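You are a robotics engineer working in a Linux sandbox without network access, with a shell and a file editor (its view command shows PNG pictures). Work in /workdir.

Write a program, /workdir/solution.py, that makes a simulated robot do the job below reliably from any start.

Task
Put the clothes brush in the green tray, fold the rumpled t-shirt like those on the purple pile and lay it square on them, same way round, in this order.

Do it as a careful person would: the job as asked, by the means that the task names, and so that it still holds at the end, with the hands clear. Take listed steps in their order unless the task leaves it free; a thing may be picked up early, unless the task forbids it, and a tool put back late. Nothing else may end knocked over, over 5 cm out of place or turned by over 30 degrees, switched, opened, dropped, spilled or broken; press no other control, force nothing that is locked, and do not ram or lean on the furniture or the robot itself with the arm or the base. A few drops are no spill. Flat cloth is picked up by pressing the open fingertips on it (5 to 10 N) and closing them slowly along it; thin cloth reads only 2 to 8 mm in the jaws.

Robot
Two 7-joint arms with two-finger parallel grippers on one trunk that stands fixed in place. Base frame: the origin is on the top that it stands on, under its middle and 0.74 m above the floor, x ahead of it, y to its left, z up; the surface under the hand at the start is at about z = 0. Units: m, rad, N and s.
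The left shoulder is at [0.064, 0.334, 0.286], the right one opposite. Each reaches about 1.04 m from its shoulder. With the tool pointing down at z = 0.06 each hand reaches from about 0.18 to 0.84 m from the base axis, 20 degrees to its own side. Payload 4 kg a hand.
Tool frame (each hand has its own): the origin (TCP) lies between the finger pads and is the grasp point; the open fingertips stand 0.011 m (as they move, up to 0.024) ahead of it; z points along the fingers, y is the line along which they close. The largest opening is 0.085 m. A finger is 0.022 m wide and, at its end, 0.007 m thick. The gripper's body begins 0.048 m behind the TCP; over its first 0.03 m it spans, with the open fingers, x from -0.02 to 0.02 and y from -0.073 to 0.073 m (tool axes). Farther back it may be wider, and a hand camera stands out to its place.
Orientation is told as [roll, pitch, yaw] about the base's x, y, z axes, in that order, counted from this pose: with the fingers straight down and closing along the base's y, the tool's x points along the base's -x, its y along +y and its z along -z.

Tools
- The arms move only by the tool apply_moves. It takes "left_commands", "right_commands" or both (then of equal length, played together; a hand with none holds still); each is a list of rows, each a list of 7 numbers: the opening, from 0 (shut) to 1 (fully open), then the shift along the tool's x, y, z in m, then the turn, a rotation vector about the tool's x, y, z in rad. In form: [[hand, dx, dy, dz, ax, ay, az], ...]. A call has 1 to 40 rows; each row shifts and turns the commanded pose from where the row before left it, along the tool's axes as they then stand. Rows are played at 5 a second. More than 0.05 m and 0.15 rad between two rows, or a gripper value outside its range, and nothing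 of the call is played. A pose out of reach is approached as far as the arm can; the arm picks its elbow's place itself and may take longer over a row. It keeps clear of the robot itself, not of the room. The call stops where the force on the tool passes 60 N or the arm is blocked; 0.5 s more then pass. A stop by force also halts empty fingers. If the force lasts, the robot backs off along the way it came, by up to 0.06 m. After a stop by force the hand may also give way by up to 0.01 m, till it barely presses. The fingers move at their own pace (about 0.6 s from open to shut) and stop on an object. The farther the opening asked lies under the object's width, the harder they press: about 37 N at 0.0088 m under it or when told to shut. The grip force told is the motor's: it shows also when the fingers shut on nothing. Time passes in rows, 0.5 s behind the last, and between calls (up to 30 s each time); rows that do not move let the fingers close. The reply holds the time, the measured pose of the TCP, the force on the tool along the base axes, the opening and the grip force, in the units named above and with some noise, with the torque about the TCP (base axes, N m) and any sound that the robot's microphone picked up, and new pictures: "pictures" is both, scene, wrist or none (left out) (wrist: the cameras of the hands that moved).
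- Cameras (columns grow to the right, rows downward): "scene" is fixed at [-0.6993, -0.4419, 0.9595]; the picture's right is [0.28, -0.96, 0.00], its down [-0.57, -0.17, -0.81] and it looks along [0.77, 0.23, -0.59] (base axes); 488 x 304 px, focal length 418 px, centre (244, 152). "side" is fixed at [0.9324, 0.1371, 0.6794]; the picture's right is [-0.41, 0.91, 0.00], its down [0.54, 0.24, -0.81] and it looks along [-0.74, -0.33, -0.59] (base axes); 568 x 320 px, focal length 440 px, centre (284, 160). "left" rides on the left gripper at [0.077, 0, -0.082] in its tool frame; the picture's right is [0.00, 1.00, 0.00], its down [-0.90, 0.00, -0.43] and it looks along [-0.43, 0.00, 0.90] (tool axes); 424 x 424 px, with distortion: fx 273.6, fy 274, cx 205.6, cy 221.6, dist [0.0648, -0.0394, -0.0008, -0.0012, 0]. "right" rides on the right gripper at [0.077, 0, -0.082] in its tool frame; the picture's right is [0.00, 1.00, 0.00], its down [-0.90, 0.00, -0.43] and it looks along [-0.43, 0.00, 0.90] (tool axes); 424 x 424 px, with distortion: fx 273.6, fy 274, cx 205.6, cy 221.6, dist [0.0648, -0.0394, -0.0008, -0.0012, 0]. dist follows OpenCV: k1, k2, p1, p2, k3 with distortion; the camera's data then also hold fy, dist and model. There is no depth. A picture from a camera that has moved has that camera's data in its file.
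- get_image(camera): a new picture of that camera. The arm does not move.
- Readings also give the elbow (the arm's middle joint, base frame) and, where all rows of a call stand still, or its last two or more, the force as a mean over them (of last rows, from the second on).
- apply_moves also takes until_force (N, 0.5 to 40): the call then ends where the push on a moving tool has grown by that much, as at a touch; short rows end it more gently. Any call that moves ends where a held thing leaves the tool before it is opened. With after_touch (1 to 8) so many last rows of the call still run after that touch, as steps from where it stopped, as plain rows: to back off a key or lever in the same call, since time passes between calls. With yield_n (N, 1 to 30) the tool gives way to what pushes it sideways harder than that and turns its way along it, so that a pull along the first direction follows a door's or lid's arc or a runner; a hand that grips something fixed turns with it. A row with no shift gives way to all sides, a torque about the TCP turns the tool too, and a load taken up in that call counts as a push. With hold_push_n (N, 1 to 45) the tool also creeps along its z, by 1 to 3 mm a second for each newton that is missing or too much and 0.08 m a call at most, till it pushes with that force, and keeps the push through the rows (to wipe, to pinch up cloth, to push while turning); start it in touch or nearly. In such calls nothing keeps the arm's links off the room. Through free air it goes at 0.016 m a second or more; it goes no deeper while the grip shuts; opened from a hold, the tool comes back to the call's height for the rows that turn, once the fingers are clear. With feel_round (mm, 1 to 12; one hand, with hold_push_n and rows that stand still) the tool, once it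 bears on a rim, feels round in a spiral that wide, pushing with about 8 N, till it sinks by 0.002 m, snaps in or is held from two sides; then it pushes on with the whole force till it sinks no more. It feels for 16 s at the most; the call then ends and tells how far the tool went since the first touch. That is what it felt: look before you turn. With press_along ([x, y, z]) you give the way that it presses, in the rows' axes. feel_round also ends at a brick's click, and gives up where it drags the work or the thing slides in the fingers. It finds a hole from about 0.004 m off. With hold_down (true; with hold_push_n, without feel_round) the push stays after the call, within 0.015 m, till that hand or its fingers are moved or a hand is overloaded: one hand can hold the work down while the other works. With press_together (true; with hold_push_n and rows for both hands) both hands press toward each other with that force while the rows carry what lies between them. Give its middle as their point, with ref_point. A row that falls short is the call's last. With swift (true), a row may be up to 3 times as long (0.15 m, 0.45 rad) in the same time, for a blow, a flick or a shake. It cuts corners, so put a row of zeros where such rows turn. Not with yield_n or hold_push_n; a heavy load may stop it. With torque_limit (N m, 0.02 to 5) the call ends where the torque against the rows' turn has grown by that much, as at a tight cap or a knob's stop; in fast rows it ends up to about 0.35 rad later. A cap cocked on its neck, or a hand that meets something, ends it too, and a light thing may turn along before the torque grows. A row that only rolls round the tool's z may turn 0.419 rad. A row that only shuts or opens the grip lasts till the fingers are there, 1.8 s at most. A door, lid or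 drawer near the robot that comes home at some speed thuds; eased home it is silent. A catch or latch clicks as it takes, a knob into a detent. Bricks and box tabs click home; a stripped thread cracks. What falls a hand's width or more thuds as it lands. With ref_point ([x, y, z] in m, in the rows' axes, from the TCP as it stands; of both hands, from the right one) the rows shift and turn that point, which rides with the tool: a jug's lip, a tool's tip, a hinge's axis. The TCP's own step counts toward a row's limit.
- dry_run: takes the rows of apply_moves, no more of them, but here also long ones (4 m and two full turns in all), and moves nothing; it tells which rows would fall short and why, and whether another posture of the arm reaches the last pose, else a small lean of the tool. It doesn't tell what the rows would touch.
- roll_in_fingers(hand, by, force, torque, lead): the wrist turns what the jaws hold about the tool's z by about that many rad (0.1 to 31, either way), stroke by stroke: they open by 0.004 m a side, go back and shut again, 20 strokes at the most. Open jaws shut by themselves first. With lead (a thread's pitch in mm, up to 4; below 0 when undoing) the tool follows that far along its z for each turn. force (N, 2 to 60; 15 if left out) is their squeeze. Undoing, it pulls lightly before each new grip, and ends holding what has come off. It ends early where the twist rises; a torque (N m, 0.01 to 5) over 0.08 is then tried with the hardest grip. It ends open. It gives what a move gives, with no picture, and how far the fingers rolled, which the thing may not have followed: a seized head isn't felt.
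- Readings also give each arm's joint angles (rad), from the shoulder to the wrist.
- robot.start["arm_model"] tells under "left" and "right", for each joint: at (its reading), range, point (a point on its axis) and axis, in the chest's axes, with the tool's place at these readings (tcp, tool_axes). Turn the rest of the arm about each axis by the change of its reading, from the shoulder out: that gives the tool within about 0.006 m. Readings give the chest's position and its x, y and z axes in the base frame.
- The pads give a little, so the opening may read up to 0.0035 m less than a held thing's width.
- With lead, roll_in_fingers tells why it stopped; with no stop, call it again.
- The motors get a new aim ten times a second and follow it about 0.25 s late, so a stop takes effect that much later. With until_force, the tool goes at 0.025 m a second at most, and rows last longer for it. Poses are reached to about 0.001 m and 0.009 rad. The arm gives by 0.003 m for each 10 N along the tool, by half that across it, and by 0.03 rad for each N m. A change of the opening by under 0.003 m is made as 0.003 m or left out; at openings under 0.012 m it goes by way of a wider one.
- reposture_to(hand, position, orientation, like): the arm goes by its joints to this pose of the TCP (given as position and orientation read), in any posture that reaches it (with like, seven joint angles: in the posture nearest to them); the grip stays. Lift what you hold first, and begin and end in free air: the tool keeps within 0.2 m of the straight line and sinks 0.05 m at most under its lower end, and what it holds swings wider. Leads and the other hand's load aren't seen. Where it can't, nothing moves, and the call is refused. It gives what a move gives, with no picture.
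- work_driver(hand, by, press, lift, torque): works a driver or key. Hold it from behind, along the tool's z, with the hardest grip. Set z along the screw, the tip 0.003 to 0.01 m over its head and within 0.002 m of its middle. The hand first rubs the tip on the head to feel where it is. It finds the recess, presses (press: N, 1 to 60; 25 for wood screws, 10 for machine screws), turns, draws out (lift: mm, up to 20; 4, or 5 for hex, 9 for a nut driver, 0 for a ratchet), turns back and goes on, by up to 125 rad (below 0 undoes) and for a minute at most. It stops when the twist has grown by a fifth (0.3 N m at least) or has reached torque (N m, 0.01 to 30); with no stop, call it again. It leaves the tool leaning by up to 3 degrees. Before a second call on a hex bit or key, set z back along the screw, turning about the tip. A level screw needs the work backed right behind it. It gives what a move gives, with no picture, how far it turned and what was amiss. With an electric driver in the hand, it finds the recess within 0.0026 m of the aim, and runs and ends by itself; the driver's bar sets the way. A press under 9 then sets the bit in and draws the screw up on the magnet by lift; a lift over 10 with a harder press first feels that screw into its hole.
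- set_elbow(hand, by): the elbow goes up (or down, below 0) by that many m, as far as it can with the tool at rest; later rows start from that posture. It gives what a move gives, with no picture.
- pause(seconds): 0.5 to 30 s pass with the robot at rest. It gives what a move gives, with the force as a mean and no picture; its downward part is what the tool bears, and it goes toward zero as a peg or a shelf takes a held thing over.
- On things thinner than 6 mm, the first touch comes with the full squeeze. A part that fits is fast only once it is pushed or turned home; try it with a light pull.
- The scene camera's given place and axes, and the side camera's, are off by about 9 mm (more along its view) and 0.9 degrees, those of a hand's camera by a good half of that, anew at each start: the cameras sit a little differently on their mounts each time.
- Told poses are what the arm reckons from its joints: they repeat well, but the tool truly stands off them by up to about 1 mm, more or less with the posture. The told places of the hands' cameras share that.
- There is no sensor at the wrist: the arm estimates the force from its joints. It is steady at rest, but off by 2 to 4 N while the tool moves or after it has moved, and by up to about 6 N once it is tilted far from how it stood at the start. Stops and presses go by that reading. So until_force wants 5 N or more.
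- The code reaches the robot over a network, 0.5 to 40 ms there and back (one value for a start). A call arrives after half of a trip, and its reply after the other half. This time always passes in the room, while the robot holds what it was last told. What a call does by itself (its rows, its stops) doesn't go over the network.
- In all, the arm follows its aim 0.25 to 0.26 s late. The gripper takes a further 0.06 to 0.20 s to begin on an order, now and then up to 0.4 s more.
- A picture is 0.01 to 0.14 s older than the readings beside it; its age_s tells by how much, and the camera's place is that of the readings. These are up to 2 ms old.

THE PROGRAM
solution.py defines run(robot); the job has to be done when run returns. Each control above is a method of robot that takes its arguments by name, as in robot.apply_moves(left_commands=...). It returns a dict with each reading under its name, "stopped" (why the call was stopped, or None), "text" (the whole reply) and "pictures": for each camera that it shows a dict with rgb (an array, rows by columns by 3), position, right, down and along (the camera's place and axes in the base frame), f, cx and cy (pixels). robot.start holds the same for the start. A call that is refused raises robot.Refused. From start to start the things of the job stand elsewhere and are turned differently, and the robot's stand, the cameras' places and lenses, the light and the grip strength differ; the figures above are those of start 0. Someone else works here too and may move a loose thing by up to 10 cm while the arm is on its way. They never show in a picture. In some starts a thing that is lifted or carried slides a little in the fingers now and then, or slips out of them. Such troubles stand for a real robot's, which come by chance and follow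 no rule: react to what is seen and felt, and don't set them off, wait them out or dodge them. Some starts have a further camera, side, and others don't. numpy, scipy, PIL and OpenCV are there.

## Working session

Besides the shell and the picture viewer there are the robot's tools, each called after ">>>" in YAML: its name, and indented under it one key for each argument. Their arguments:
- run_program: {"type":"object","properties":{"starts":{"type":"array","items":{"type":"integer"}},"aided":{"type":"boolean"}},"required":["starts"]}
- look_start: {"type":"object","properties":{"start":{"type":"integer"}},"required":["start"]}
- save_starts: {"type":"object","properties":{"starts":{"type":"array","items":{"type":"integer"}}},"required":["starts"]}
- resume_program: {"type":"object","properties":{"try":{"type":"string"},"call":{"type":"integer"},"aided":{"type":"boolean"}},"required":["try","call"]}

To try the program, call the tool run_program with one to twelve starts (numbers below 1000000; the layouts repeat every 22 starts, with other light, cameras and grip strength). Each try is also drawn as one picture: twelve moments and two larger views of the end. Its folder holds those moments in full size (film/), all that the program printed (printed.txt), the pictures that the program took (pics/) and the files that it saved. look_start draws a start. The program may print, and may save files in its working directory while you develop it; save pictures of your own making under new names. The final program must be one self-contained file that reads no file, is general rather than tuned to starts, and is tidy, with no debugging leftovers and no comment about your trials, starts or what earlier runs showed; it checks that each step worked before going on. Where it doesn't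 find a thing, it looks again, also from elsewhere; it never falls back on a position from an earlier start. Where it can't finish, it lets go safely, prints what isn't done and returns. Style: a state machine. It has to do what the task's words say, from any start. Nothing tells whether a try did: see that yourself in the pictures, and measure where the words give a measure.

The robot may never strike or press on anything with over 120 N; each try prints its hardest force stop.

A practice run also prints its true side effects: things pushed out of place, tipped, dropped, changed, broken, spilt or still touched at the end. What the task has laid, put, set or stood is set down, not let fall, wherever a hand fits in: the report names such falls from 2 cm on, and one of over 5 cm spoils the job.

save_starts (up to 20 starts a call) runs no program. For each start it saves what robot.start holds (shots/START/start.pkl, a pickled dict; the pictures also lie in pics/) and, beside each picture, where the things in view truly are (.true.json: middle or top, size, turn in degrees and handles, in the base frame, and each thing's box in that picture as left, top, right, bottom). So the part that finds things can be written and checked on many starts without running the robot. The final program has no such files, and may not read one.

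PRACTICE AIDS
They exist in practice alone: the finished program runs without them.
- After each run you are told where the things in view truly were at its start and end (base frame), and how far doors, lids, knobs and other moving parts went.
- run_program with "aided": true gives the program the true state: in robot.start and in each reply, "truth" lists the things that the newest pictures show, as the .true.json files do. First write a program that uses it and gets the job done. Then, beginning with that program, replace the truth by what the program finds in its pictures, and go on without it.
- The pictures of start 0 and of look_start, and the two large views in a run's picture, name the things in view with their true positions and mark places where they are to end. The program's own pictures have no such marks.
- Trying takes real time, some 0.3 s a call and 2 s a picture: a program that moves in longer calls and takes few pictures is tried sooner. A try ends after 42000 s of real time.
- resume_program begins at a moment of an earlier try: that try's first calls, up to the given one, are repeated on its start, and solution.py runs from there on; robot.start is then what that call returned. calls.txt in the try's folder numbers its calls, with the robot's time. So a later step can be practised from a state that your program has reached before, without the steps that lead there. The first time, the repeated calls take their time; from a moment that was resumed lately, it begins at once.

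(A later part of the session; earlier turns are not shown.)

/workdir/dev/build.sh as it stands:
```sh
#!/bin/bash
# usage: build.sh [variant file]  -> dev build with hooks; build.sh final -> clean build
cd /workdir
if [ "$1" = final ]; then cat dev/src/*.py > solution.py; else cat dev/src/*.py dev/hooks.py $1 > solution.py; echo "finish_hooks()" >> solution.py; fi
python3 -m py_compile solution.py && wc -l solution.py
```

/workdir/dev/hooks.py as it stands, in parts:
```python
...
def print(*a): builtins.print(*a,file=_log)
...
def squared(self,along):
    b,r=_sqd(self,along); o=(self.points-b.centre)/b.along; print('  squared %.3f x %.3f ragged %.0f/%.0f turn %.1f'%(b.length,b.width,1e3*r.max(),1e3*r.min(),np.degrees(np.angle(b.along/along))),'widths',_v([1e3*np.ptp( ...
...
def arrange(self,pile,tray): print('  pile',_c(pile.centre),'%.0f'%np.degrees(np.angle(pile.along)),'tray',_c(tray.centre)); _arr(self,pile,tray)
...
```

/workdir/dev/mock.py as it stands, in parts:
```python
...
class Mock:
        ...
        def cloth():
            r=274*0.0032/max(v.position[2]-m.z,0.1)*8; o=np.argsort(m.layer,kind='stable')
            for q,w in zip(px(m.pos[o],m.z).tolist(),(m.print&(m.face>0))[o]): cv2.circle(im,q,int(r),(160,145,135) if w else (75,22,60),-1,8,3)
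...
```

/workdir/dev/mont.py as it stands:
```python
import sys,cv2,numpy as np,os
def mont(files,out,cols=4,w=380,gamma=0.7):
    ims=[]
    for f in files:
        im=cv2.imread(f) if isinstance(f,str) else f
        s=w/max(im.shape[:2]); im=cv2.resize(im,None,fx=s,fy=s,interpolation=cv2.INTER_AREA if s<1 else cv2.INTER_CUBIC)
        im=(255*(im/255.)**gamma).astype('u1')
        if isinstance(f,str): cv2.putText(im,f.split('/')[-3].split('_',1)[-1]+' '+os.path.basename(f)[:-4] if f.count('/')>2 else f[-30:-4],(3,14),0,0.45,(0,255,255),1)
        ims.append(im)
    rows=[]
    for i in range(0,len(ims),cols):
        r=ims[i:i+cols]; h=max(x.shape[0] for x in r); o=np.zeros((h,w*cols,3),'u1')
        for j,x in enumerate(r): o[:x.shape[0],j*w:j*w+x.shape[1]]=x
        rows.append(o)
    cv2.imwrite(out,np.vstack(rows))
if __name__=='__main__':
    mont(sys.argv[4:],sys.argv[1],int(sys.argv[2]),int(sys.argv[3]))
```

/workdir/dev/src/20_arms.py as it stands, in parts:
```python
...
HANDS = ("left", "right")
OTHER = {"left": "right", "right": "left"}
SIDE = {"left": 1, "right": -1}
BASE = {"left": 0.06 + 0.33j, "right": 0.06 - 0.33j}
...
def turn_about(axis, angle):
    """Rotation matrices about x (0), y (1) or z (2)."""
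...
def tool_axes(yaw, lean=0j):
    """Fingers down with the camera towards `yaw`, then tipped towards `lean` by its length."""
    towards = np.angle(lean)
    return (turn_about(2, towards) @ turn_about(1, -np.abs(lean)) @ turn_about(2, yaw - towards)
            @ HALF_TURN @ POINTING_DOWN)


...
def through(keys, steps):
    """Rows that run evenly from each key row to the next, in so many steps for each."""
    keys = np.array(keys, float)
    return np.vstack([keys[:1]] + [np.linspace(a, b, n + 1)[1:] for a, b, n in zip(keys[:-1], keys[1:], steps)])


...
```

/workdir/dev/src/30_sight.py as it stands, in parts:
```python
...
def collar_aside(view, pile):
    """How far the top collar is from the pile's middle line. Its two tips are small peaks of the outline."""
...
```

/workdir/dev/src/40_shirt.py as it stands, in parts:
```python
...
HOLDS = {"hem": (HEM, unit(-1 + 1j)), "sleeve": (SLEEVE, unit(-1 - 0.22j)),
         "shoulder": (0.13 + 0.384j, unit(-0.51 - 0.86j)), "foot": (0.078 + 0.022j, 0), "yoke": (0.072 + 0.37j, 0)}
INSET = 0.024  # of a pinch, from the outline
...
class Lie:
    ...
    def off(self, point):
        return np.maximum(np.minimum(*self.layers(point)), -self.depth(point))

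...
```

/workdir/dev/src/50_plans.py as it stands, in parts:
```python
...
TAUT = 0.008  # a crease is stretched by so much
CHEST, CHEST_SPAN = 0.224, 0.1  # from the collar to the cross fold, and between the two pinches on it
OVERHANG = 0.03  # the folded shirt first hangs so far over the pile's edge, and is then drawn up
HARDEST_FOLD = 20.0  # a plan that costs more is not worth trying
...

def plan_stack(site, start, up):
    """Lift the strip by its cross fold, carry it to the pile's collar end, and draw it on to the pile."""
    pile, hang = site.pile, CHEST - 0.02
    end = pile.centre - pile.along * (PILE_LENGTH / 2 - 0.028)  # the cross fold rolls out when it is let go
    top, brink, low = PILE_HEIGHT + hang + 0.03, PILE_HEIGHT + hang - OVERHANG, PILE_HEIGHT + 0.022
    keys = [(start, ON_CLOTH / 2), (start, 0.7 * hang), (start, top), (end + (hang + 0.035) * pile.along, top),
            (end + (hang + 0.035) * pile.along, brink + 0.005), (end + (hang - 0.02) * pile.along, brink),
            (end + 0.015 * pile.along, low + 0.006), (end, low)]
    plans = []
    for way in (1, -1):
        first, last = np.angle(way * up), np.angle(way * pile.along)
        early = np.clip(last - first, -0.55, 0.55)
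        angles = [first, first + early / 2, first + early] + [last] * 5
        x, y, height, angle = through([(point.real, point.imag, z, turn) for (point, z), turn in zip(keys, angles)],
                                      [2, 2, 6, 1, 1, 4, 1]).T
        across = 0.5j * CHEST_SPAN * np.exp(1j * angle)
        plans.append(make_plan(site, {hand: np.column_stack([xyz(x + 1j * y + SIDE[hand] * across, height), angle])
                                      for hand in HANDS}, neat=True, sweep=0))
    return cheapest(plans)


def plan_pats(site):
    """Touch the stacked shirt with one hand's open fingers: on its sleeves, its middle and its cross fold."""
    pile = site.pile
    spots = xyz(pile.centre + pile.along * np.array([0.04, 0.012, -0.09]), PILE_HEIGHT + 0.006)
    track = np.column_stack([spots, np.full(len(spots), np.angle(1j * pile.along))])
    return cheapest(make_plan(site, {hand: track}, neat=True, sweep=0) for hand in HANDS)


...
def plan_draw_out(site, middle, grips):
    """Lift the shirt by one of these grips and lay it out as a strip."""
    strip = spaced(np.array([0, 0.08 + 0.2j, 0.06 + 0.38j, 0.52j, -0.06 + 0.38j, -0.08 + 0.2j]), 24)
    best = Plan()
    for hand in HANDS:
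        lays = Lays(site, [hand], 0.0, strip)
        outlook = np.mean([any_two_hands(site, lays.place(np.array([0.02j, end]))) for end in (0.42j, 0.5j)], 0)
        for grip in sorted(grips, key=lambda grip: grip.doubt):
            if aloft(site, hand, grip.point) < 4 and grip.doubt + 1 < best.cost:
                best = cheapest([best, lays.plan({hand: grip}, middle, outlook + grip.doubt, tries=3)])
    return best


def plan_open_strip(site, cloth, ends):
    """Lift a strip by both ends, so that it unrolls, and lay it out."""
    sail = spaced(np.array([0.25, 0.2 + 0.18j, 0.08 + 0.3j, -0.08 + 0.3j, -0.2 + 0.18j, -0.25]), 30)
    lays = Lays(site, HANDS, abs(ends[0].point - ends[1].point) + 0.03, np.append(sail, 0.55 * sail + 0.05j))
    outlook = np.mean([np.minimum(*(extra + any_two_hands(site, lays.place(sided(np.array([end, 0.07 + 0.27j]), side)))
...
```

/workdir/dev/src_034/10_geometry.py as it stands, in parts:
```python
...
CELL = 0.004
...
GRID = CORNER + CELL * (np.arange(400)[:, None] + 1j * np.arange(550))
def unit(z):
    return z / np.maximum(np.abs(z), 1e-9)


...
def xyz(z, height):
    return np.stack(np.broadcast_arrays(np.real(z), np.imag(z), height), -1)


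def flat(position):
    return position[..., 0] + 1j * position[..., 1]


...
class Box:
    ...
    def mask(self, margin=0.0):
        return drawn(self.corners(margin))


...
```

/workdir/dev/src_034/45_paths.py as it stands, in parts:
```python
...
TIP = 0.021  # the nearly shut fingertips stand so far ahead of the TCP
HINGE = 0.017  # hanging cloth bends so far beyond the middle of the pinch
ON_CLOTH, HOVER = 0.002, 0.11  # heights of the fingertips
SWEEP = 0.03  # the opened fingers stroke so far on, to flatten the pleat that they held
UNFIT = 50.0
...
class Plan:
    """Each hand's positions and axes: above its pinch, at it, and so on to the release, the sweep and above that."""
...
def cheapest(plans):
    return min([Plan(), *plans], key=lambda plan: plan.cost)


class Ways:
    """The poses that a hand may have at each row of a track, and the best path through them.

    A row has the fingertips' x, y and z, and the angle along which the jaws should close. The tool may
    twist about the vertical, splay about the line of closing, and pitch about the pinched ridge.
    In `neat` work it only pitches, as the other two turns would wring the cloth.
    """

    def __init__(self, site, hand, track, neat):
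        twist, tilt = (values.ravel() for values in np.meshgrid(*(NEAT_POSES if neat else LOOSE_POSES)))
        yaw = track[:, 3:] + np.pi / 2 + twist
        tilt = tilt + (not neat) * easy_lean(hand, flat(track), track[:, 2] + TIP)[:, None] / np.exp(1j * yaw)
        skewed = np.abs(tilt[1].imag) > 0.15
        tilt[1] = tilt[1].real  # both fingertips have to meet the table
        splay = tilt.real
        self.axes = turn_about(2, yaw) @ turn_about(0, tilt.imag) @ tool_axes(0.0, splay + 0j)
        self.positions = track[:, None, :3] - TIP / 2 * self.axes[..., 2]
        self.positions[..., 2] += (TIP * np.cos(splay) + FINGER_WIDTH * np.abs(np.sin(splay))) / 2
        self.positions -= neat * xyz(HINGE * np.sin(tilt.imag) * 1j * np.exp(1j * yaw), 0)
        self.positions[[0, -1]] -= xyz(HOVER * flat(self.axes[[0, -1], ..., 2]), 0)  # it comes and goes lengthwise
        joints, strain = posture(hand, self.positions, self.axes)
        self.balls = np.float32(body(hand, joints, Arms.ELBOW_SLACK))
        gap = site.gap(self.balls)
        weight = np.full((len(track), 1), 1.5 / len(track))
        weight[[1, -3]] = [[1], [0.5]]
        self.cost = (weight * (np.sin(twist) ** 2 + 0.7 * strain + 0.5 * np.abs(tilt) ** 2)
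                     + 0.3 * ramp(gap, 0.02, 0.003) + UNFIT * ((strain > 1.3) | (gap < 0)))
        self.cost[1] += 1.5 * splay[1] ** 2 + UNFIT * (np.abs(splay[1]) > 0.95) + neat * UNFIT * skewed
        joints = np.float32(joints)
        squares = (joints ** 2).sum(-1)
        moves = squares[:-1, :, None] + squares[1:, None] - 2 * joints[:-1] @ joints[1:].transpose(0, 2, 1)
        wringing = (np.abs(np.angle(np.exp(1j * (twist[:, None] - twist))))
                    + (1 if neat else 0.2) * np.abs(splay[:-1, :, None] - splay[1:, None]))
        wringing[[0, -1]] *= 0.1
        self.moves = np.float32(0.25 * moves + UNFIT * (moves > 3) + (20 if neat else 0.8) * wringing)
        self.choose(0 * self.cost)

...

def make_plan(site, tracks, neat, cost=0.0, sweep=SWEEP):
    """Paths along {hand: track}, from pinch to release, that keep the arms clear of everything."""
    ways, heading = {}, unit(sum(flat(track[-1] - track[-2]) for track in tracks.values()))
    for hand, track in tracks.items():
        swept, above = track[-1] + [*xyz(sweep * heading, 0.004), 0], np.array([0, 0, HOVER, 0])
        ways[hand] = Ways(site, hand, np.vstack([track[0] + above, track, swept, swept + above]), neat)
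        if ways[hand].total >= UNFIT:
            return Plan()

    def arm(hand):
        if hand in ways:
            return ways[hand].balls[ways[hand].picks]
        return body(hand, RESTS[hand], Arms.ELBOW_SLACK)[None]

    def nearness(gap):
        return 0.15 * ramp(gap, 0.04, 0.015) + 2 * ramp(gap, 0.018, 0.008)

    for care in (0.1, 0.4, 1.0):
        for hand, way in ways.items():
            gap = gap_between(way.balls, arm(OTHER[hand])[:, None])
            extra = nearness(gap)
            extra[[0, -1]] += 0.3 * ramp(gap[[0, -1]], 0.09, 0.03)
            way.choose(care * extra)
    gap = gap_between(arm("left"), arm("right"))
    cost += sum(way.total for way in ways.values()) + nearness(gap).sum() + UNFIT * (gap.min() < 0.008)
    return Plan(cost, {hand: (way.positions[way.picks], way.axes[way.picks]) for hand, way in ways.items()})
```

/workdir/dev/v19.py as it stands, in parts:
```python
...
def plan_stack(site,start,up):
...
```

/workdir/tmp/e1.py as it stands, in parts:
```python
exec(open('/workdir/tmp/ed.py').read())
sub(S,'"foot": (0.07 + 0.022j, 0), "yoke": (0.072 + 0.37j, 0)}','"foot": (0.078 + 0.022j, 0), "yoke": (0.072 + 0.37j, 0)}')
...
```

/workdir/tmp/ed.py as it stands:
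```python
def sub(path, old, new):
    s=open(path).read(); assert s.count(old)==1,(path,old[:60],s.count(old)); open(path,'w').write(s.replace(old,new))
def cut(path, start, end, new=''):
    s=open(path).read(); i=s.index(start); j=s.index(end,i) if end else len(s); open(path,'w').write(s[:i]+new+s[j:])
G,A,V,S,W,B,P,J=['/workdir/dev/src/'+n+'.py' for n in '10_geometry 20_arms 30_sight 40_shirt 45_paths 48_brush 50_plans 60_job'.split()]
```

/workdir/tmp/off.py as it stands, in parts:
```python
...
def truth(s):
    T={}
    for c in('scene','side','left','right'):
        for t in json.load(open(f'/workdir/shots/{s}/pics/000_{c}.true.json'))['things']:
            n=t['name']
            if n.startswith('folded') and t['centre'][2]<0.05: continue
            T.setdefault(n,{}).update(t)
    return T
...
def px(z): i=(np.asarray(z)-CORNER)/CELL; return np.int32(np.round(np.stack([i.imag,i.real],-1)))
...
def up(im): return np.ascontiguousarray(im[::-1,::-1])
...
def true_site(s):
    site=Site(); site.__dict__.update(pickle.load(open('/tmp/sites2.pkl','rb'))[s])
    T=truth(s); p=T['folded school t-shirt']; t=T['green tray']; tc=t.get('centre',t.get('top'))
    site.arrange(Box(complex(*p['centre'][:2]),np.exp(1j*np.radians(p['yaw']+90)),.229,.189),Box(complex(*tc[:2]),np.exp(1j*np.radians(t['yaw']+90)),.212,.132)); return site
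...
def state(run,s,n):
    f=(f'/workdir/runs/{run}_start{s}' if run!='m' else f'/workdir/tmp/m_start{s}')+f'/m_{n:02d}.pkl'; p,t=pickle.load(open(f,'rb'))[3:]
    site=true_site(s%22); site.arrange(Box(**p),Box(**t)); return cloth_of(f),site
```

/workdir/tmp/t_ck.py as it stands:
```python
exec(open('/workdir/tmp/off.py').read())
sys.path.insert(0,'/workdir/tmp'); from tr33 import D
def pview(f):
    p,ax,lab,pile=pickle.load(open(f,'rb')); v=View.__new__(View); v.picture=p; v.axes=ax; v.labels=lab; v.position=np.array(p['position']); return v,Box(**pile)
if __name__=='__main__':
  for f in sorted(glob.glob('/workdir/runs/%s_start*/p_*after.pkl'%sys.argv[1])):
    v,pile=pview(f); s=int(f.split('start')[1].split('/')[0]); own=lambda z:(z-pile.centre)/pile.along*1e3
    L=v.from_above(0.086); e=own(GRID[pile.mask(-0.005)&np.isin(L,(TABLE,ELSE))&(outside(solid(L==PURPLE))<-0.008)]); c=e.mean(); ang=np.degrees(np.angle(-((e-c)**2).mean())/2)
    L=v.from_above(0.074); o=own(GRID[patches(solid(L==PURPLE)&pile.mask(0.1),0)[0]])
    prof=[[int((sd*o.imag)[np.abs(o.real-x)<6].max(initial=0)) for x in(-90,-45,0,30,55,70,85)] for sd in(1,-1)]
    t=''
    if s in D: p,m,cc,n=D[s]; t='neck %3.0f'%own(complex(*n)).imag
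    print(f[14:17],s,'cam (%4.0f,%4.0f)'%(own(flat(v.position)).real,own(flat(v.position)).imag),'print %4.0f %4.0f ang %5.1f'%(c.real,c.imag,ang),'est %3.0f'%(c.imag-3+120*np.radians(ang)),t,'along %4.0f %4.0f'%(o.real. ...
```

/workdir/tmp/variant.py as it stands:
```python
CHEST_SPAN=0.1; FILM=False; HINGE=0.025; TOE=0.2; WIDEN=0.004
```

```bash
cd /workdir; grep -A16 "== stack" runs/036_start209/log.txt | cut -c1-200 | tail -7; grep -A16 "== pat" runs/036_start209/log.txt | cut -c1-200; python3 dev/mont.py tmp/m.png 3 460 runs/034_start209/p_08_after.png runs/035_start209/p_01_after.png runs/036_start209/p_01_after.png; echo "CHEST_SPAN=0.116; FILM=False; HINGE=0.03; TOE=0.35; WIDEN=0.008" > tmp/variant.py
```

```text
   t493.7 r4 repost l [0.460 -0.249 0.134] dq 0.03 
   t494.8 +1.1 r1 n1 l [0.460 -0.249 0.134] F[1 0 2] w52.0 dq[0.0 -0.0 0.0] r [0.615 -0.298 0.132] F[0 0 0] w52.0 dq[-0.0 0.0 -0.0]  
   t496.2 +1.4 r1 n4 l [0.511 -0.283 0.054] F[1 1 2] w52.0 dq[0.0 -0.0 0.1] r [0.615 -0.298 0.052] F[0 2 0] w52.0 dq[-0.0 0.0 -0.0]  
   t497.3 +1.1 r12 n3 l [0.511 -0.283 0.026] F[3 -0 4] w52.0 dq[0.0 -0.0 0.0] r [0.615 -0.299 0.025] F[-0 1 6] w52.4 dq[-0.0 0.0 -0.0]  
   t505.4 +8.1 r132 n5 l [0.511 -0.284 0.029] F[2 -0 6] w6.8 dq[0.0 -0.0 0.0] r [0.617 -0.297 0.028] F[-1 1 6] w6.0 dq[-0.0 0.0 -0.0]  
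   t513.9 +8.5 r113 n38 l [0.283 -0.024 0.104] F[2 -2 2] w6.4 dq[0.1 -0.1 -0.0] r [0.360 -0.113 0.104] F[0 2 1] w5.2 dq[-0.1 0.1 -0.1]  
   t515.0 +1.1 r18 n1 l [0.284 -0.024 0.104] F[2 -3 2] w24.4 dq[0.1 -0.1 -0.0] r [0.360 -0.113 0.104] F[0 1 1] w24.4 dq[-0.1 0.1 -0.1]  
== pat_down t 517.2
   t522.2 r3 repost r [0.222 -0.583 0.460] dq 0.03 
   t531.1 r6 repost l [0.230 -0.119 0.200] dq 0.01 
   t532.2 +1.1 r1 n1 l [0.230 -0.119 0.200] F[1 2 -3] w70.8 dq[0.0 -0.0 0.0]  
   t533.1 +0.9 r1 n2 l [0.217 -0.126 0.130] F[2 -1 0] w70.8 dq[0.0 -0.0 0.0]  
   t535.6 +2.5 r24 n2 until l [0.217 -0.127 0.092] F[1 -2 2] w70.8 dq[0.0 -0.0 0.0] miss 8 stopped in row 2 (left hand): the force on the tool changed by as much as was asked
   t536.3 +0.7 r7 n1 l [0.218 -0.125 0.129] F[1 -0 -2] w70.8 dq[0.0 -0.0 0.0]  
   t537.0 +0.7 r2 n1 l [0.242 -0.111 0.129] F[1 -1 0] w70.8 dq[0.0 -0.0 0.0]  
   t539.5 +2.5 r23 n2 until l [0.243 -0.112 0.093] F[2 -0 2] w70.8 dq[0.0 -0.0 0.0] miss 8 stopped in row 2 (left hand): the force on the tool changed by as much as was asked
   t540.2 +0.7 r8 n1 l [0.243 -0.111 0.129] F[1 1 -3] w70.8 dq[0.0 -0.0 0.0]  
   t541.3 +1.1 r3 n3 l [0.333 -0.064 0.128] F[0 1 -1] w70.8 dq[0.0 -0.0 -0.0]  
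   t544.0 +2.7 r25 n2 until l [0.333 -0.065 0.088] F[1 -0 2] w70.8 dq[0.0 -0.0 0.0]  stopped in row 2 (left hand): the force on the tool changed by as much as was asked
   t544.9 +0.9 r10 n2 l [0.332 -0.064 0.129] F[1 0 -2] w70.8 dq[0.0 0.0 -0.0]  
   t545.8 +0.9 r1 n2 l [0.333 -0.065 0.199] F[3 0 -2] w70.8 dq[-0.0 0.0 -0.0]  
== check_stack t 545.8
   t550.3 r3 repost l [0.224 0.044 0.400] dq 0.04 
   t551.2 +0.9 r1 n1 l [0.224 0.043 0.399] F[2 -2 -1] w85.2 dq[0.0 -0.0 -0.0]  
```

View /workdir/tmp/m.png

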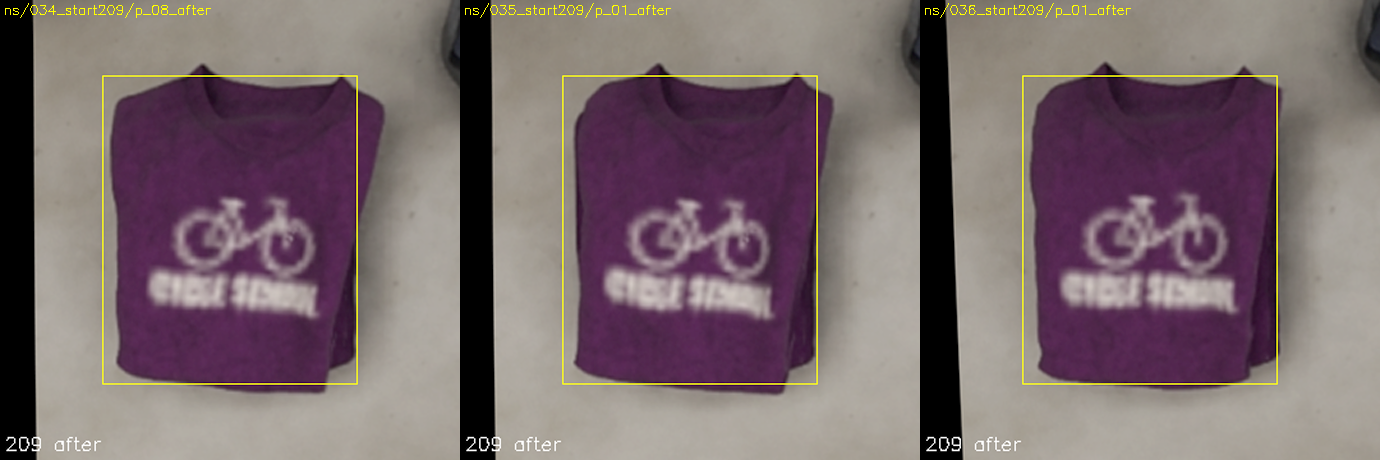

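>>> resume_program:
  try: "034_start209"
  call: 168
  aided: true

```text
start 209: the program ran to its end; ended at 563 s after 73 calls; force stops 0; side effects: none; picture: runs/037_start209/film.png
truly, at the start (base frame, m): clothes brush middle [0.249, -0.117, 0.079], turned 130.0 degrees; green tray top [0.722, -0.532, 0.004], turned 146.0 degrees; small t-shirt middle [0.494, -0.289, 0.026], its own corners (two of the hem, then the upper outer ends) [[0.477, -0.297, 0.001], [0.542, -0.314, 0.001], [0.583, -0.323, 0.005], [0.395, -0.284, 0.001]], the middle of its top edge [0.576, -0.37, 0.001], 24% lying open; folded school t-shirt middle [0.249, -0.107, 0.052], turned 119.0 degrees; folded school t-shirt middle [0.241, -0.1, 0.031], turned 120.0 degrees; folded school t-shirt middle [0.24, -0.109, 0.01], turned 117.0 degrees; green tray middle [0.722, -0.532, 0.013], turned 146.0 degrees; laundry tray middle [0.665, -0.891, 0.03], turned -135.0 degrees
truly, at the end (base frame, m): clothes brush middle [0.719, -0.533, 0.021], turned -32.0 degrees; green tray top [0.722, -0.532, 0.004], turned 146.0 degrees; small t-shirt middle [0.258, -0.112, 0.076], its own corners (two of the hem, then the upper outer ends) [[0.195, -0.178, 0.067], [0.173, -0.137, 0.072], [0.222, -0.136, 0.078], [0.266, -0.168, 0.092]], the middle of its top edge [0.153, -0.17, 0.063], 26% lying open
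fault 0.49
  TRUTH patted top 0.102 mid (-3,7,76) neck (116,6,63) own (84,33,67) (83,-13,72) (40,10,78) (17,59,92) corners (-98,-82,75) (123,-73,72) (98,92,73) (-109,67,72)
```

```bash
cd /workdir; grep -A20 "== stack" runs/037_start209/log.txt | cut -c1-260 | tail -9;  python3 dev/mont.py tmp/m.png 3 460 runs/034_start209/p_08_after.png runs/036_start209/p_01_after.png runs/037_start209/p_01_after.png
```

```text
   t496.6 +1.3 r1 n4 l [0.504 -0.282 0.054] F[-1 1 -1] w52.0 dq[0.0 -0.0 0.0] r [0.623 -0.300 0.052] F[1 -0 0] w52.4 dq[-0.0 0.0 -0.0]  
   t497.8 +1.2 r8 n3 l [0.504 -0.283 0.026] F[1 1 4] w52.0 dq[0.0 0.0 0.0] r [0.623 -0.300 0.025] F[-0 1 5] w52.4 dq[-0.0 0.0 -0.0]  
   t505.3 +7.5 r126 n5 l [0.505 -0.283 0.030] F[3 1 5] w6.8 dq[0.0 0.0 -0.0] r [0.625 -0.300 0.029] F[0 1 8] w6.4 dq[-0.0 0.0 -0.0]  
   t514.5 +9.2 r131 n38 l [0.266 -0.021 0.114] F[3 -3 1] w6.4 dq[0.6 -0.8 -0.2] r [0.367 -0.119 0.103] F[-2 3 1] w5.2 dq[-0.1 0.1 -0.1] miss 18 
      ! left hand out of reach, approached as far as the arm can: row 38 (row 38: joint 4 at its end (1 is at the shoulder); short by 0.018 m and 0.0 rad)
   t515.6 +1.1 r17 n1 l [0.266 -0.020 0.114] F[1 -2 2] w24.4 dq[0.6 -0.8 -0.2] r [0.367 -0.120 0.103] F[1 2 -0] w24.4 dq[-0.1 0.1 -0.1]  
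   t516.5 +0.9 r11 n2 l [0.268 -0.018 0.113] F[2 -2 2] w24.4 dq[0.7 -1.1 -0.2] r [0.368 -0.120 0.106] F[1 2 0] w24.4 dq[-0.1 0.1 -0.1] miss 13 
      ! left hand out of reach, approached as far as the arm can: row 1 (row 1: joint 4 at its end (1 is at the shoulder); short by 0.005 m and 0.0 rad)
   t517.6 +1.1 r12 n3 l [0.222 0.004 0.217] F[3 -0 1] w24.4 dq[1.0 -1.4 0.0] r [0.361 -0.123 0.216] F[1 2 -0] w24.4 dq[-0.1 0.1 -0.0]  
```

View /workdir/tmp/m.png

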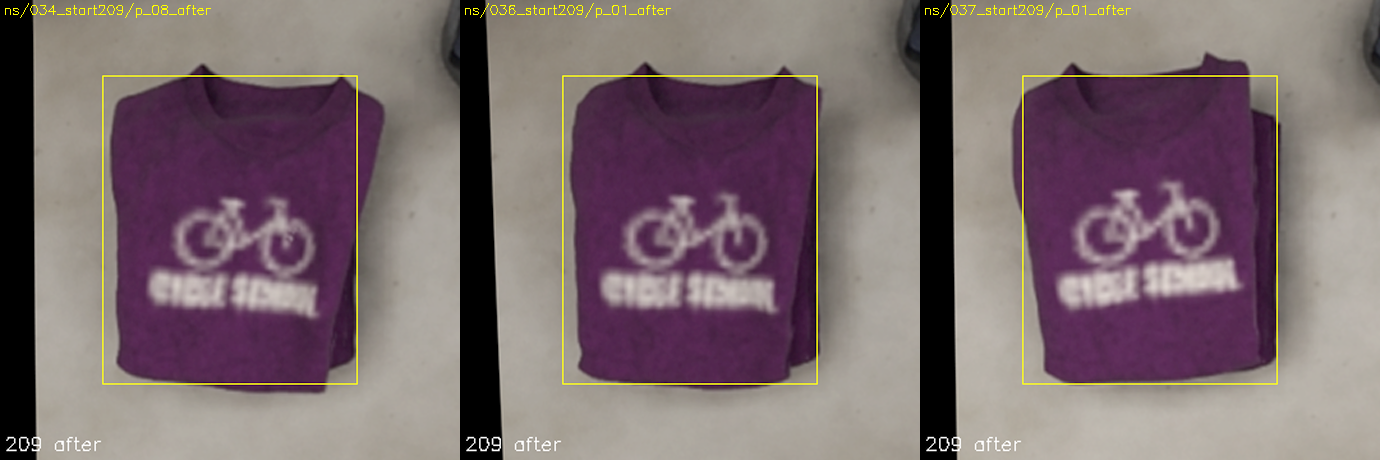

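```bash
cd /workdir; cat > tmp/e2.py <<'E'
exec(open('/workdir/tmp/ed.py').read())
sub(W,'HINGE = 0.017','HINGE = 0.025')
sub(W,'''    In `neat` work it only pitches, as the other two turns would wring the cloth.
    """

    def __init__(self, site, hand, track, neat):''','''    In `neat` work it only pitches, as the other two turns would wring the cloth.
    On top of that, the pinch is tipped towards each row's `toe` by its length, and the cloth with it.
    """

    def __init__(self, site, hand, track, neat, toe):''')
cut(W,'''        self.axes = turn_about(2, yaw) @ turn_about(0, tilt.imag)''','''        self.positions[..., 2] +=''','''        axes = turn_about(2, yaw) @ turn_about(0, tilt.imag) @ tool_axes(0.0, splay + 0j)
        self.axes = Rotation.from_rotvec(xyz(toe / 1j, 0)).as_matrix()[:, None] @ axes
        self.positions = track[:, None, :3] + TIP / 4 * (axes - 3 * self.axes)[..., 2]
''')
cut(W,'def make_plan(','''        if ways[hand].total >= UNFIT''','''def make_plan(site, tracks, neat, cost=0.0, sweep=SWEEP, toe_in=0.0):
    """Paths along {hand: track}, from pinch to release, that keep the arms clear of everything."""
    ways, heading = {}, unit(sum(flat(track[-1] - track[-2]) for track in tracks.values()))
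    swept, above = np.array([*xyz(sweep * heading, 0.004), 0]), np.array([0, 0, HOVER, 0])
    tracks = {hand: np.vstack([track[0] + above, track, track[-1] + swept, track[-1] + swept + above])
              for hand, track in tracks.items()}
    for hand, track in tracks.items():
        inward, lifted = unit(flat(tracks.get(OTHER[hand], track) - track)), (np.arange(len(track)) - 1) / 3
        ways[hand] = Ways(site, hand, track, neat, toe_in * inward * np.clip(lifted, 0, 1))
''')
sub(P,'def plan_stack(site, start, up):','def plan_stack(site, start, up, TOE=0.3):')
sub(P,'''        across = 0.5j * CHEST_SPAN * np.exp(1j * angle)''','''        across = 0.5j * (CHEST_SPAN + TAUT / 2 * (height > ON_CLOTH)) * np.exp(1j * angle)''')
sub(P,'''for hand in HANDS}, neat=True, sweep=0))''','''for hand in HANDS}, neat=True, sweep=0, toe_in=TOE))''')
E
python3 tmp/e2.py; cat > tmp/t_toe.py <<'E'
import sys,re; sys.path.insert(0,'/workdir/tmp')
exec(open('/workdir/tmp/t_ck.py').read().split("if __name__")[0])
for d in sorted(glob.glob('/workdir/runs/03[2-4]_start*'))[int(sys.argv[1])::2]:
    fs=sorted(glob.glob(d+'/p_*after.pkl'))
    if not fs: continue
    run,s=d[14:17],int(d.split('start')[1]); f=fs[0] if run=='034' else fs[-1]; n=int(re.findall(r'p_(\d+)_',f)[0])
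    v,pile=pview(f); cloth,site=state(run,s,n); site.arrange(pile,site.tray)
    strip=cloth.squared(unit(GRID[cloth.emblem].mean()-cloth.middle))[0]; out=[]
    for CHEST_SPAN in (0.1,0.116):
        out.append(' '.join('%5.1f'%plan_stack(site,strip.centre+strip.along*(strip.length/2-CHEST),strip.along,t).cost for t in(0,.15,.3)))
    print(run,s,'L%2d'%(s%22),*out,sep=' | ',flush=True)
E
python3 tmp/t_toe.py 0 > tmp/a.txt 2>&1 & python3 tmp/t_toe.py 1 > tmp/b.txt 2>&1; wait; sort tmp/a.txt tmp/b.txt
```

```text
032 | 155 | L 1 |   2.3   1.7   2.0 |   2.2   2.7   1.8
032 | 156 | L 2 |   3.6   4.2   5.3 |   3.1   3.5   4.2
032 | 158 | L 4 |   4.3   4.6   9.8 |   4.5   4.8   7.5
032 | 161 | L 7 |   2.3   2.9   3.7 |   1.9   2.3   2.9
032 | 162 | L 8 |   3.6   4.1   9.3 |   3.6   4.1   6.9
032 | 163 | L 9 |   4.4   4.1   4.6 |   3.7   2.8   3.5
032 | 164 | L10 |   3.2   2.8   3.4 |   2.5   2.8   3.5
032 | 165 | L11 |   2.8   2.5   2.6 |   1.9   2.5   2.7
032 | 175 | L21 |   3.2   3.2   2.8 |   3.0   2.7   2.8
033 | 176 | L 0 |   2.0   2.0   2.4 |   1.9   1.6   1.7
033 | 182 | L 6 |   1.6   1.5   1.8 |   1.5   1.5   1.7
033 | 188 | L12 |   2.0   2.7   2.1 |   1.6   1.6   1.9
033 | 189 | L13 |   3.6   3.6   3.5 |   2.4   2.6   2.9
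033 | 190 | L14 |   3.8   4.1   6.7 |   3.9   4.2   6.9
033 | 191 | L15 |   3.1   3.1   4.0 |   2.9   2.4   2.7
033 | 192 | L16 |   2.3   1.9   2.4 |   1.9   1.6   1.6
033 | 193 | L17 |   2.3   2.1   1.9 |   2.2   1.5   1.4
033 | 194 | L18 |   2.8   2.7   2.7 |   2.4   2.3   2.3
033 | 195 | L19 |   2.7   7.8  10.8 |   1.8   6.6  11.4
033 | 196 | L20 |   2.1   2.3   2.2 |   1.9   1.8   2.0
034 | 199 | L 1 |   3.1   5.3   7.9 |   2.2   2.7   5.2
034 | 202 | L 4 |   3.0   3.0   4.0 |   2.6   2.6   3.7
034 | 203 | L 5 |   2.9   2.2   1.8 |   2.7   1.7   1.9
034 | 206 | L 8 |   2.4   1.7   2.6 |   2.4   1.6   1.9
034 | 207 | L 9 |   2.5   2.4   3.2 |   2.3   2.2   2.1
034 | 208 | L10 |   3.7   4.3   5.4 |   4.0   4.4   4.0
034 | 209 | L11 |   2.9   2.1   2.6 |   2.2   2.0   2.7
034 | 211 | L13 |   3.5   2.9   2.9 |   2.1   2.1   2.6
034 | 213 | L15 |   3.1   2.8   2.7 |   2.6   2.5   2.8
034 | 219 | L21 |   3.2   2.3   2.5 |   3.3   2.2   2.0
```

```bash
cd /workdir; cat > tmp/e3.py <<'E'
exec(open('/workdir/tmp/ed.py').read())
sub(P,'def plan_stack(site, start, up, TOE=0.3):','def plan_stack(site, start, up):')
sub(P,'CHEST, CHEST_SPAN = 0.224, 0.1  # from the collar to the cross fold, and between the two pinches on it\n','''CHEST, CHEST_SPAN = 0.224, 0.116  # from the collar to the cross fold, and between the two pinches on it
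TOE_IN = 0.3  # these pinches are tipped towards each other, or the hanging side folds would flare
''')
cut(P,'''    plans = []
    for way in (1, -1):
        first, last''','''

def plan_pats''','''    best = Plan()
    for way in (1, -1):
        first, last = np.angle(way * up), np.angle(way * pile.along)
        early = np.clip(last - first, -0.55, 0.55)
        angles = [first, first + early / 2, first + early] + [last] * 5
        x, y, height, angle = through([(point.real, point.imag, z, turn) for (point, z), turn in zip(keys, angles)],
                                      [2, 2, 6, 1, 1, 4, 1]).T
        across = 0.5j * (CHEST_SPAN + TAUT / 2 * (height > ON_CLOTH)) * np.exp(1j * angle)
        tracks = {hand: np.column_stack([xyz(x + 1j * y + SIDE[hand] * across, height), angle]) for hand in HANDS}
        for toe_in, cost in ((TOE_IN, 0.0), (TOE_IN / 3, 4.0)):
            if cost + 2 < best.cost:
                best = cheapest([best, make_plan(site, tracks, neat=True, cost=cost, sweep=0, toe_in=toe_in)])
    return best
''')
E
python3 tmp/e3.py; echo "FILM=False; TOE=0" > tmp/variant.py; dev/build.sh dev/v19.py
```

```text
2269 solution.py
```

>>> resume_program:
  try: "034_start209"
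  call: 168
  aided: true

```text
start 209: the program ran to its end; ended at 556 s after 70 calls; force stops 0; side effects: none; picture: runs/038_start209/film.png
truly, at the start (base frame, m): clothes brush middle [0.249, -0.117, 0.079], turned 130.0 degrees; green tray top [0.722, -0.532, 0.004], turned 146.0 degrees; small t-shirt middle [0.494, -0.289, 0.026], its own corners (two of the hem, then the upper outer ends) [[0.477, -0.297, 0.001], [0.542, -0.314, 0.001], [0.583, -0.323, 0.005], [0.395, -0.284, 0.001]], the middle of its top edge [0.576, -0.37, 0.001], 24% lying open; folded school t-shirt middle [0.249, -0.107, 0.052], turned 119.0 degrees; folded school t-shirt middle [0.241, -0.1, 0.031], turned 120.0 degrees; folded school t-shirt middle [0.24, -0.109, 0.01], turned 117.0 degrees; green tray middle [0.722, -0.532, 0.013], turned 146.0 degrees; laundry tray middle [0.665, -0.891, 0.03], turned -135.0 degrees
truly, at the end (base frame, m): clothes brush middle [0.719, -0.533, 0.021], turned -32.0 degrees; green tray top [0.722, -0.532, 0.004], turned 146.0 degrees; small t-shirt middle [0.258, -0.106, 0.076], its own corners (two of the hem, then the upper outer ends) [[0.192, -0.172, 0.068], [0.169, -0.118, 0.067], [0.212, -0.131, 0.069], [0.256, -0.16, 0.09]], the middle of its top edge [0.148, -0.149, 0.064], 27% lying open
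fault 0.52
  TRUTH patted top 0.101 mid (-7,2,76) neck (111,-13,64) own (83,28,68) (77,-30,67) (46,2,69) (21,48,90) corners (-106,-72,86) (106,-94,70) (92,91,67) (-105,75,73)
```

```bash
cd /workdir; grep -A19 "== stack" runs/038_start209/log.txt | cut -c1-200 | tail -14;  python3 dev/mont.py tmp/m.png 3 460 runs/036_start209/p_01_after.png runs/037_start209/p_01_after.png runs/038_start209/p_01_after.png
```

```text
  plan left (0.507,-0.283) -> (0.283,-0.014) lean 0.26 max 0.69 end 0.69 cost 2.66
  plan right (0.622,-0.300) -> (0.364,-0.119) lean 0.00 max 0.66 end 0.36 cost 2.66
picture 1 stack 2.7
   t487.7 r3 repost r [0.618 -0.329 0.132] dq 0.01 
   t494.8 r5 repost l [0.480 -0.251 0.134] dq 0.06 
   t495.9 +1.1 r1 n1 l [0.480 -0.251 0.134] F[0 1 2] w52.0 dq[0.0 -0.1 0.1] r [0.618 -0.329 0.132] F[-1 2 0] w52.0 dq[-0.0 0.0 -0.0]  
   t497.2 +1.3 r1 n3 l [0.504 -0.283 0.054] F[2 0 1] w52.0 dq[-0.0 0.0 -0.0] r [0.621 -0.300 0.051] F[1 1 0] w52.0 dq[0.1 -0.1 0.1]  
   t498.3 +1.1 r8 n3 l [0.504 -0.284 0.026] F[3 0 2] w52.0 dq[-0.0 0.0 -0.0] r [0.622 -0.300 0.024] F[-1 2 7] w52.4 dq[0.1 -0.1 0.1]  
   t505.8 +7.5 r123 n5 l [0.505 -0.284 0.029] F[2 -0 3] w6.4 dq[-0.0 0.0 -0.0] r [0.623 -0.300 0.028] F[0 0 7] w6.0 dq[0.1 -0.1 0.1]  
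   t514.1 +8.3 r119 n38 l [0.283 -0.014 0.104] F[1 -2 1] w4.8 dq[-0.1 0.1 0.0] r [0.364 -0.119 0.104] F[1 1 3] w4.8 dq[-0.0 0.0 -0.0]  
   t515.2 +1.1 r17 n1 l [0.283 -0.014 0.104] F[1 -2 1] w24.0 dq[-0.1 0.1 0.0] r [0.364 -0.119 0.104] F[0 1 1] w24.0 dq[-0.0 0.0 -0.0]  
   t516.0 +0.8 r9 n1 l [0.283 -0.014 0.109] F[2 -0 -2] w24.0 dq[-0.1 0.1 0.0] r [0.364 -0.119 0.108] F[0 1 0] w24.0 dq[-0.0 0.0 -0.0]  
   t517.5 +1.5 r12 n4 l [0.220 0.015 0.219] F[1 -2 -1] w24.0 dq[0.0 -0.0 0.0] r [0.373 -0.151 0.218] F[0 1 0] w24.0 dq[-0.0 0.0 -0.0]  
== pat_down t 517.5
```

View /workdir/tmp/m.png

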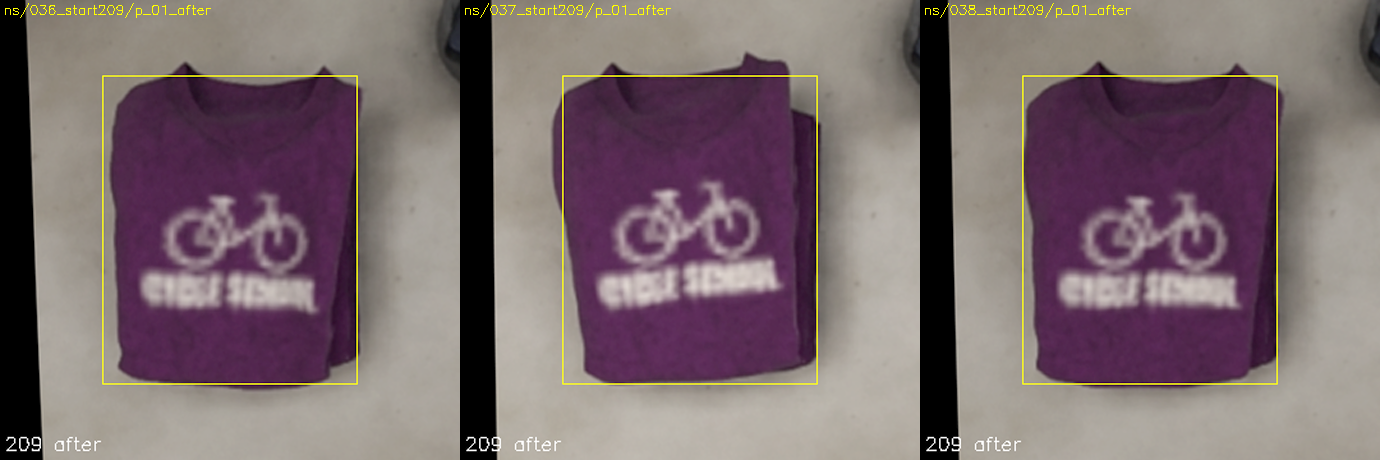

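View /workdir/runs/038_start209/film.png

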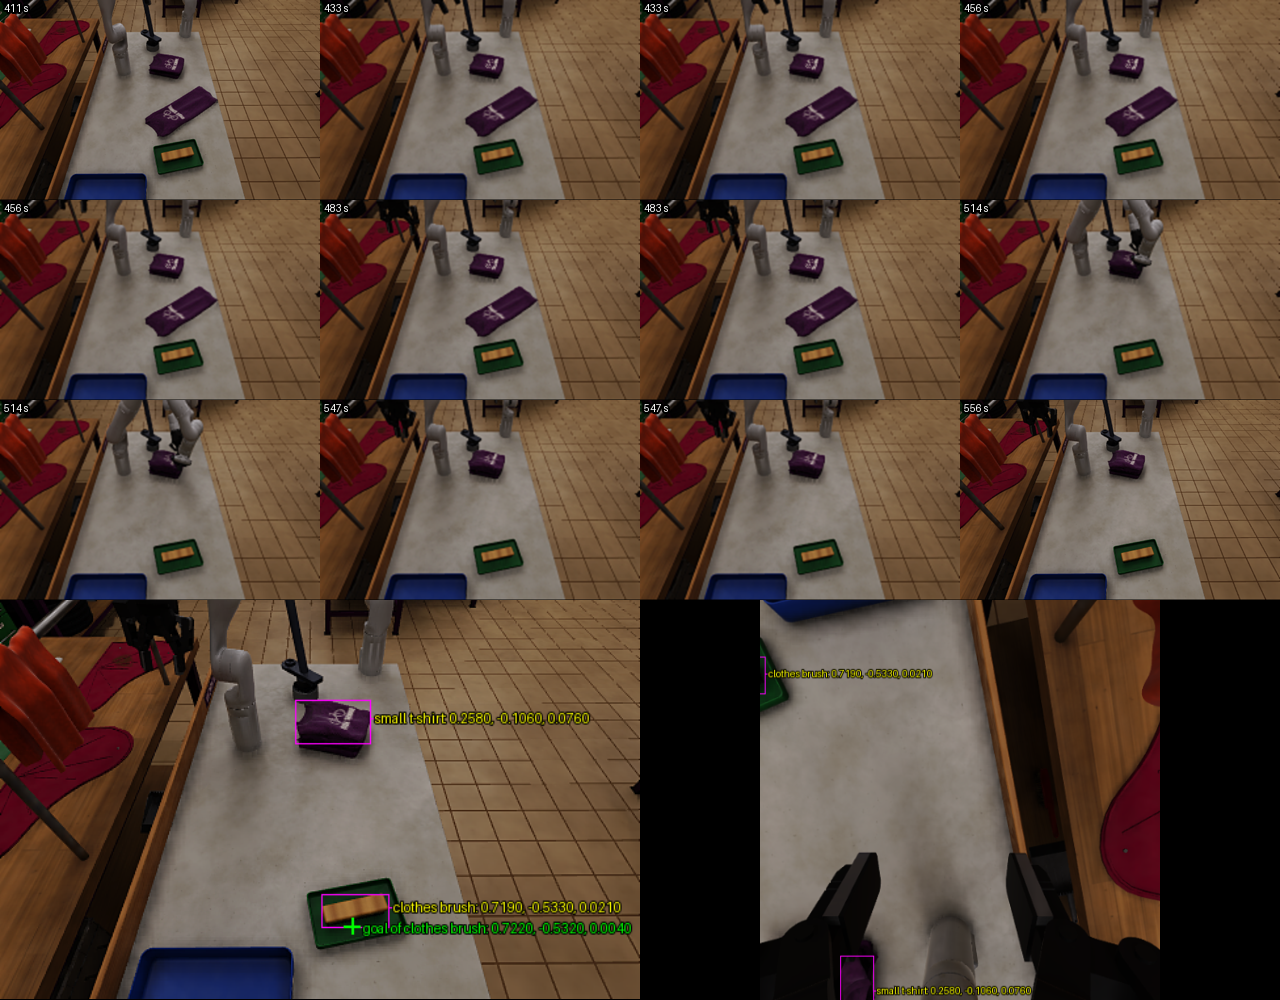

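```bash
cd /workdir; cat > tmp/e4.py <<'E'
exec(open('/workdir/tmp/ed.py').read())
sub(P,'0.224, 0.116','0.224, 0.104')
sub(S,'"foot": (0.078 + 0.022j, 0), "yoke": (0.072 + 0.37j, 0)}','"foot": (0.08 + 0.022j, 0), "yoke": (0.072 + 0.37j, 0)}')
E
python3 tmp/e4.py; cat > tmp/t_l3.py <<'E'
exec(open('/workdir/tmp/off.py').read())
ims=[]
for s in (3,14):
    site=true_site(s); im=np.zeros(GRID.shape+(3,),'u1'); im[site.surface]=(170,170,170); im[site.furniture<0]=(40,70,110); im[site.tall<0]=(0,0,90)
    im[site.pile.mask()]=(140,30,140); im[site.tray.mask()]=(40,160,40)
    im=cv2.resize(im,None,fx=2,fy=2,interpolation=cv2.INTER_NEAREST)
    for h,c in(('left',(0,255,0)),('right',(0,128,255))):
        for r in(0.055,0.7,0.85,0.95): cv2.circle(im,(2*px(BASE[h])).tolist(),int(2*r/CELL),c,1)
    cv2.circle(im,(2*px(0j)).tolist(),int(2*.055/CELL),(255,255,255),1)
    cv2.line(im,(2*px(site.pile.centre)).tolist(),(2*px(site.pile.centre+.15*site.pile.along)).tolist(),(255,255,255),2)
    T=truth(s); t=T['small t-shirt']; cv2.polylines(im,[2*px(np.array([complex(*c[:2]) for c in t['corners']]))],True,(255,0,255),2)
    print(s,site.pile,site.tray,t['centre']); ims.append(up(im)[:,100:1000])
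cv2.imwrite('/workdir/tmp/m.png',np.hstack(ims))
E
python3 tmp/t_l3.py
```

```text
3 Box(centre=(0.217+0.092j), along=np.complex128(-0.9205048534524404+0.39073112848927377j), length=0.229, width=0.189) Box(centre=(0.164-0.516j), along=np.complex128(-0.8746197071393959-0.48480962024633695j), length=0.212, width=0.132) [0.205, -0.221, 0.026]
14 Box(centre=(0.515+0.391j), along=np.complex128(-0.4383711467890775+0.8987940462991669j), length=0.229, width=0.189) Box(centre=(0.178-0.1j), along=np.complex128(-0.5735764363510462+0.8191520442889917j), length=0.212, width=0.132) [0.327, 0.144, 0.026]
```

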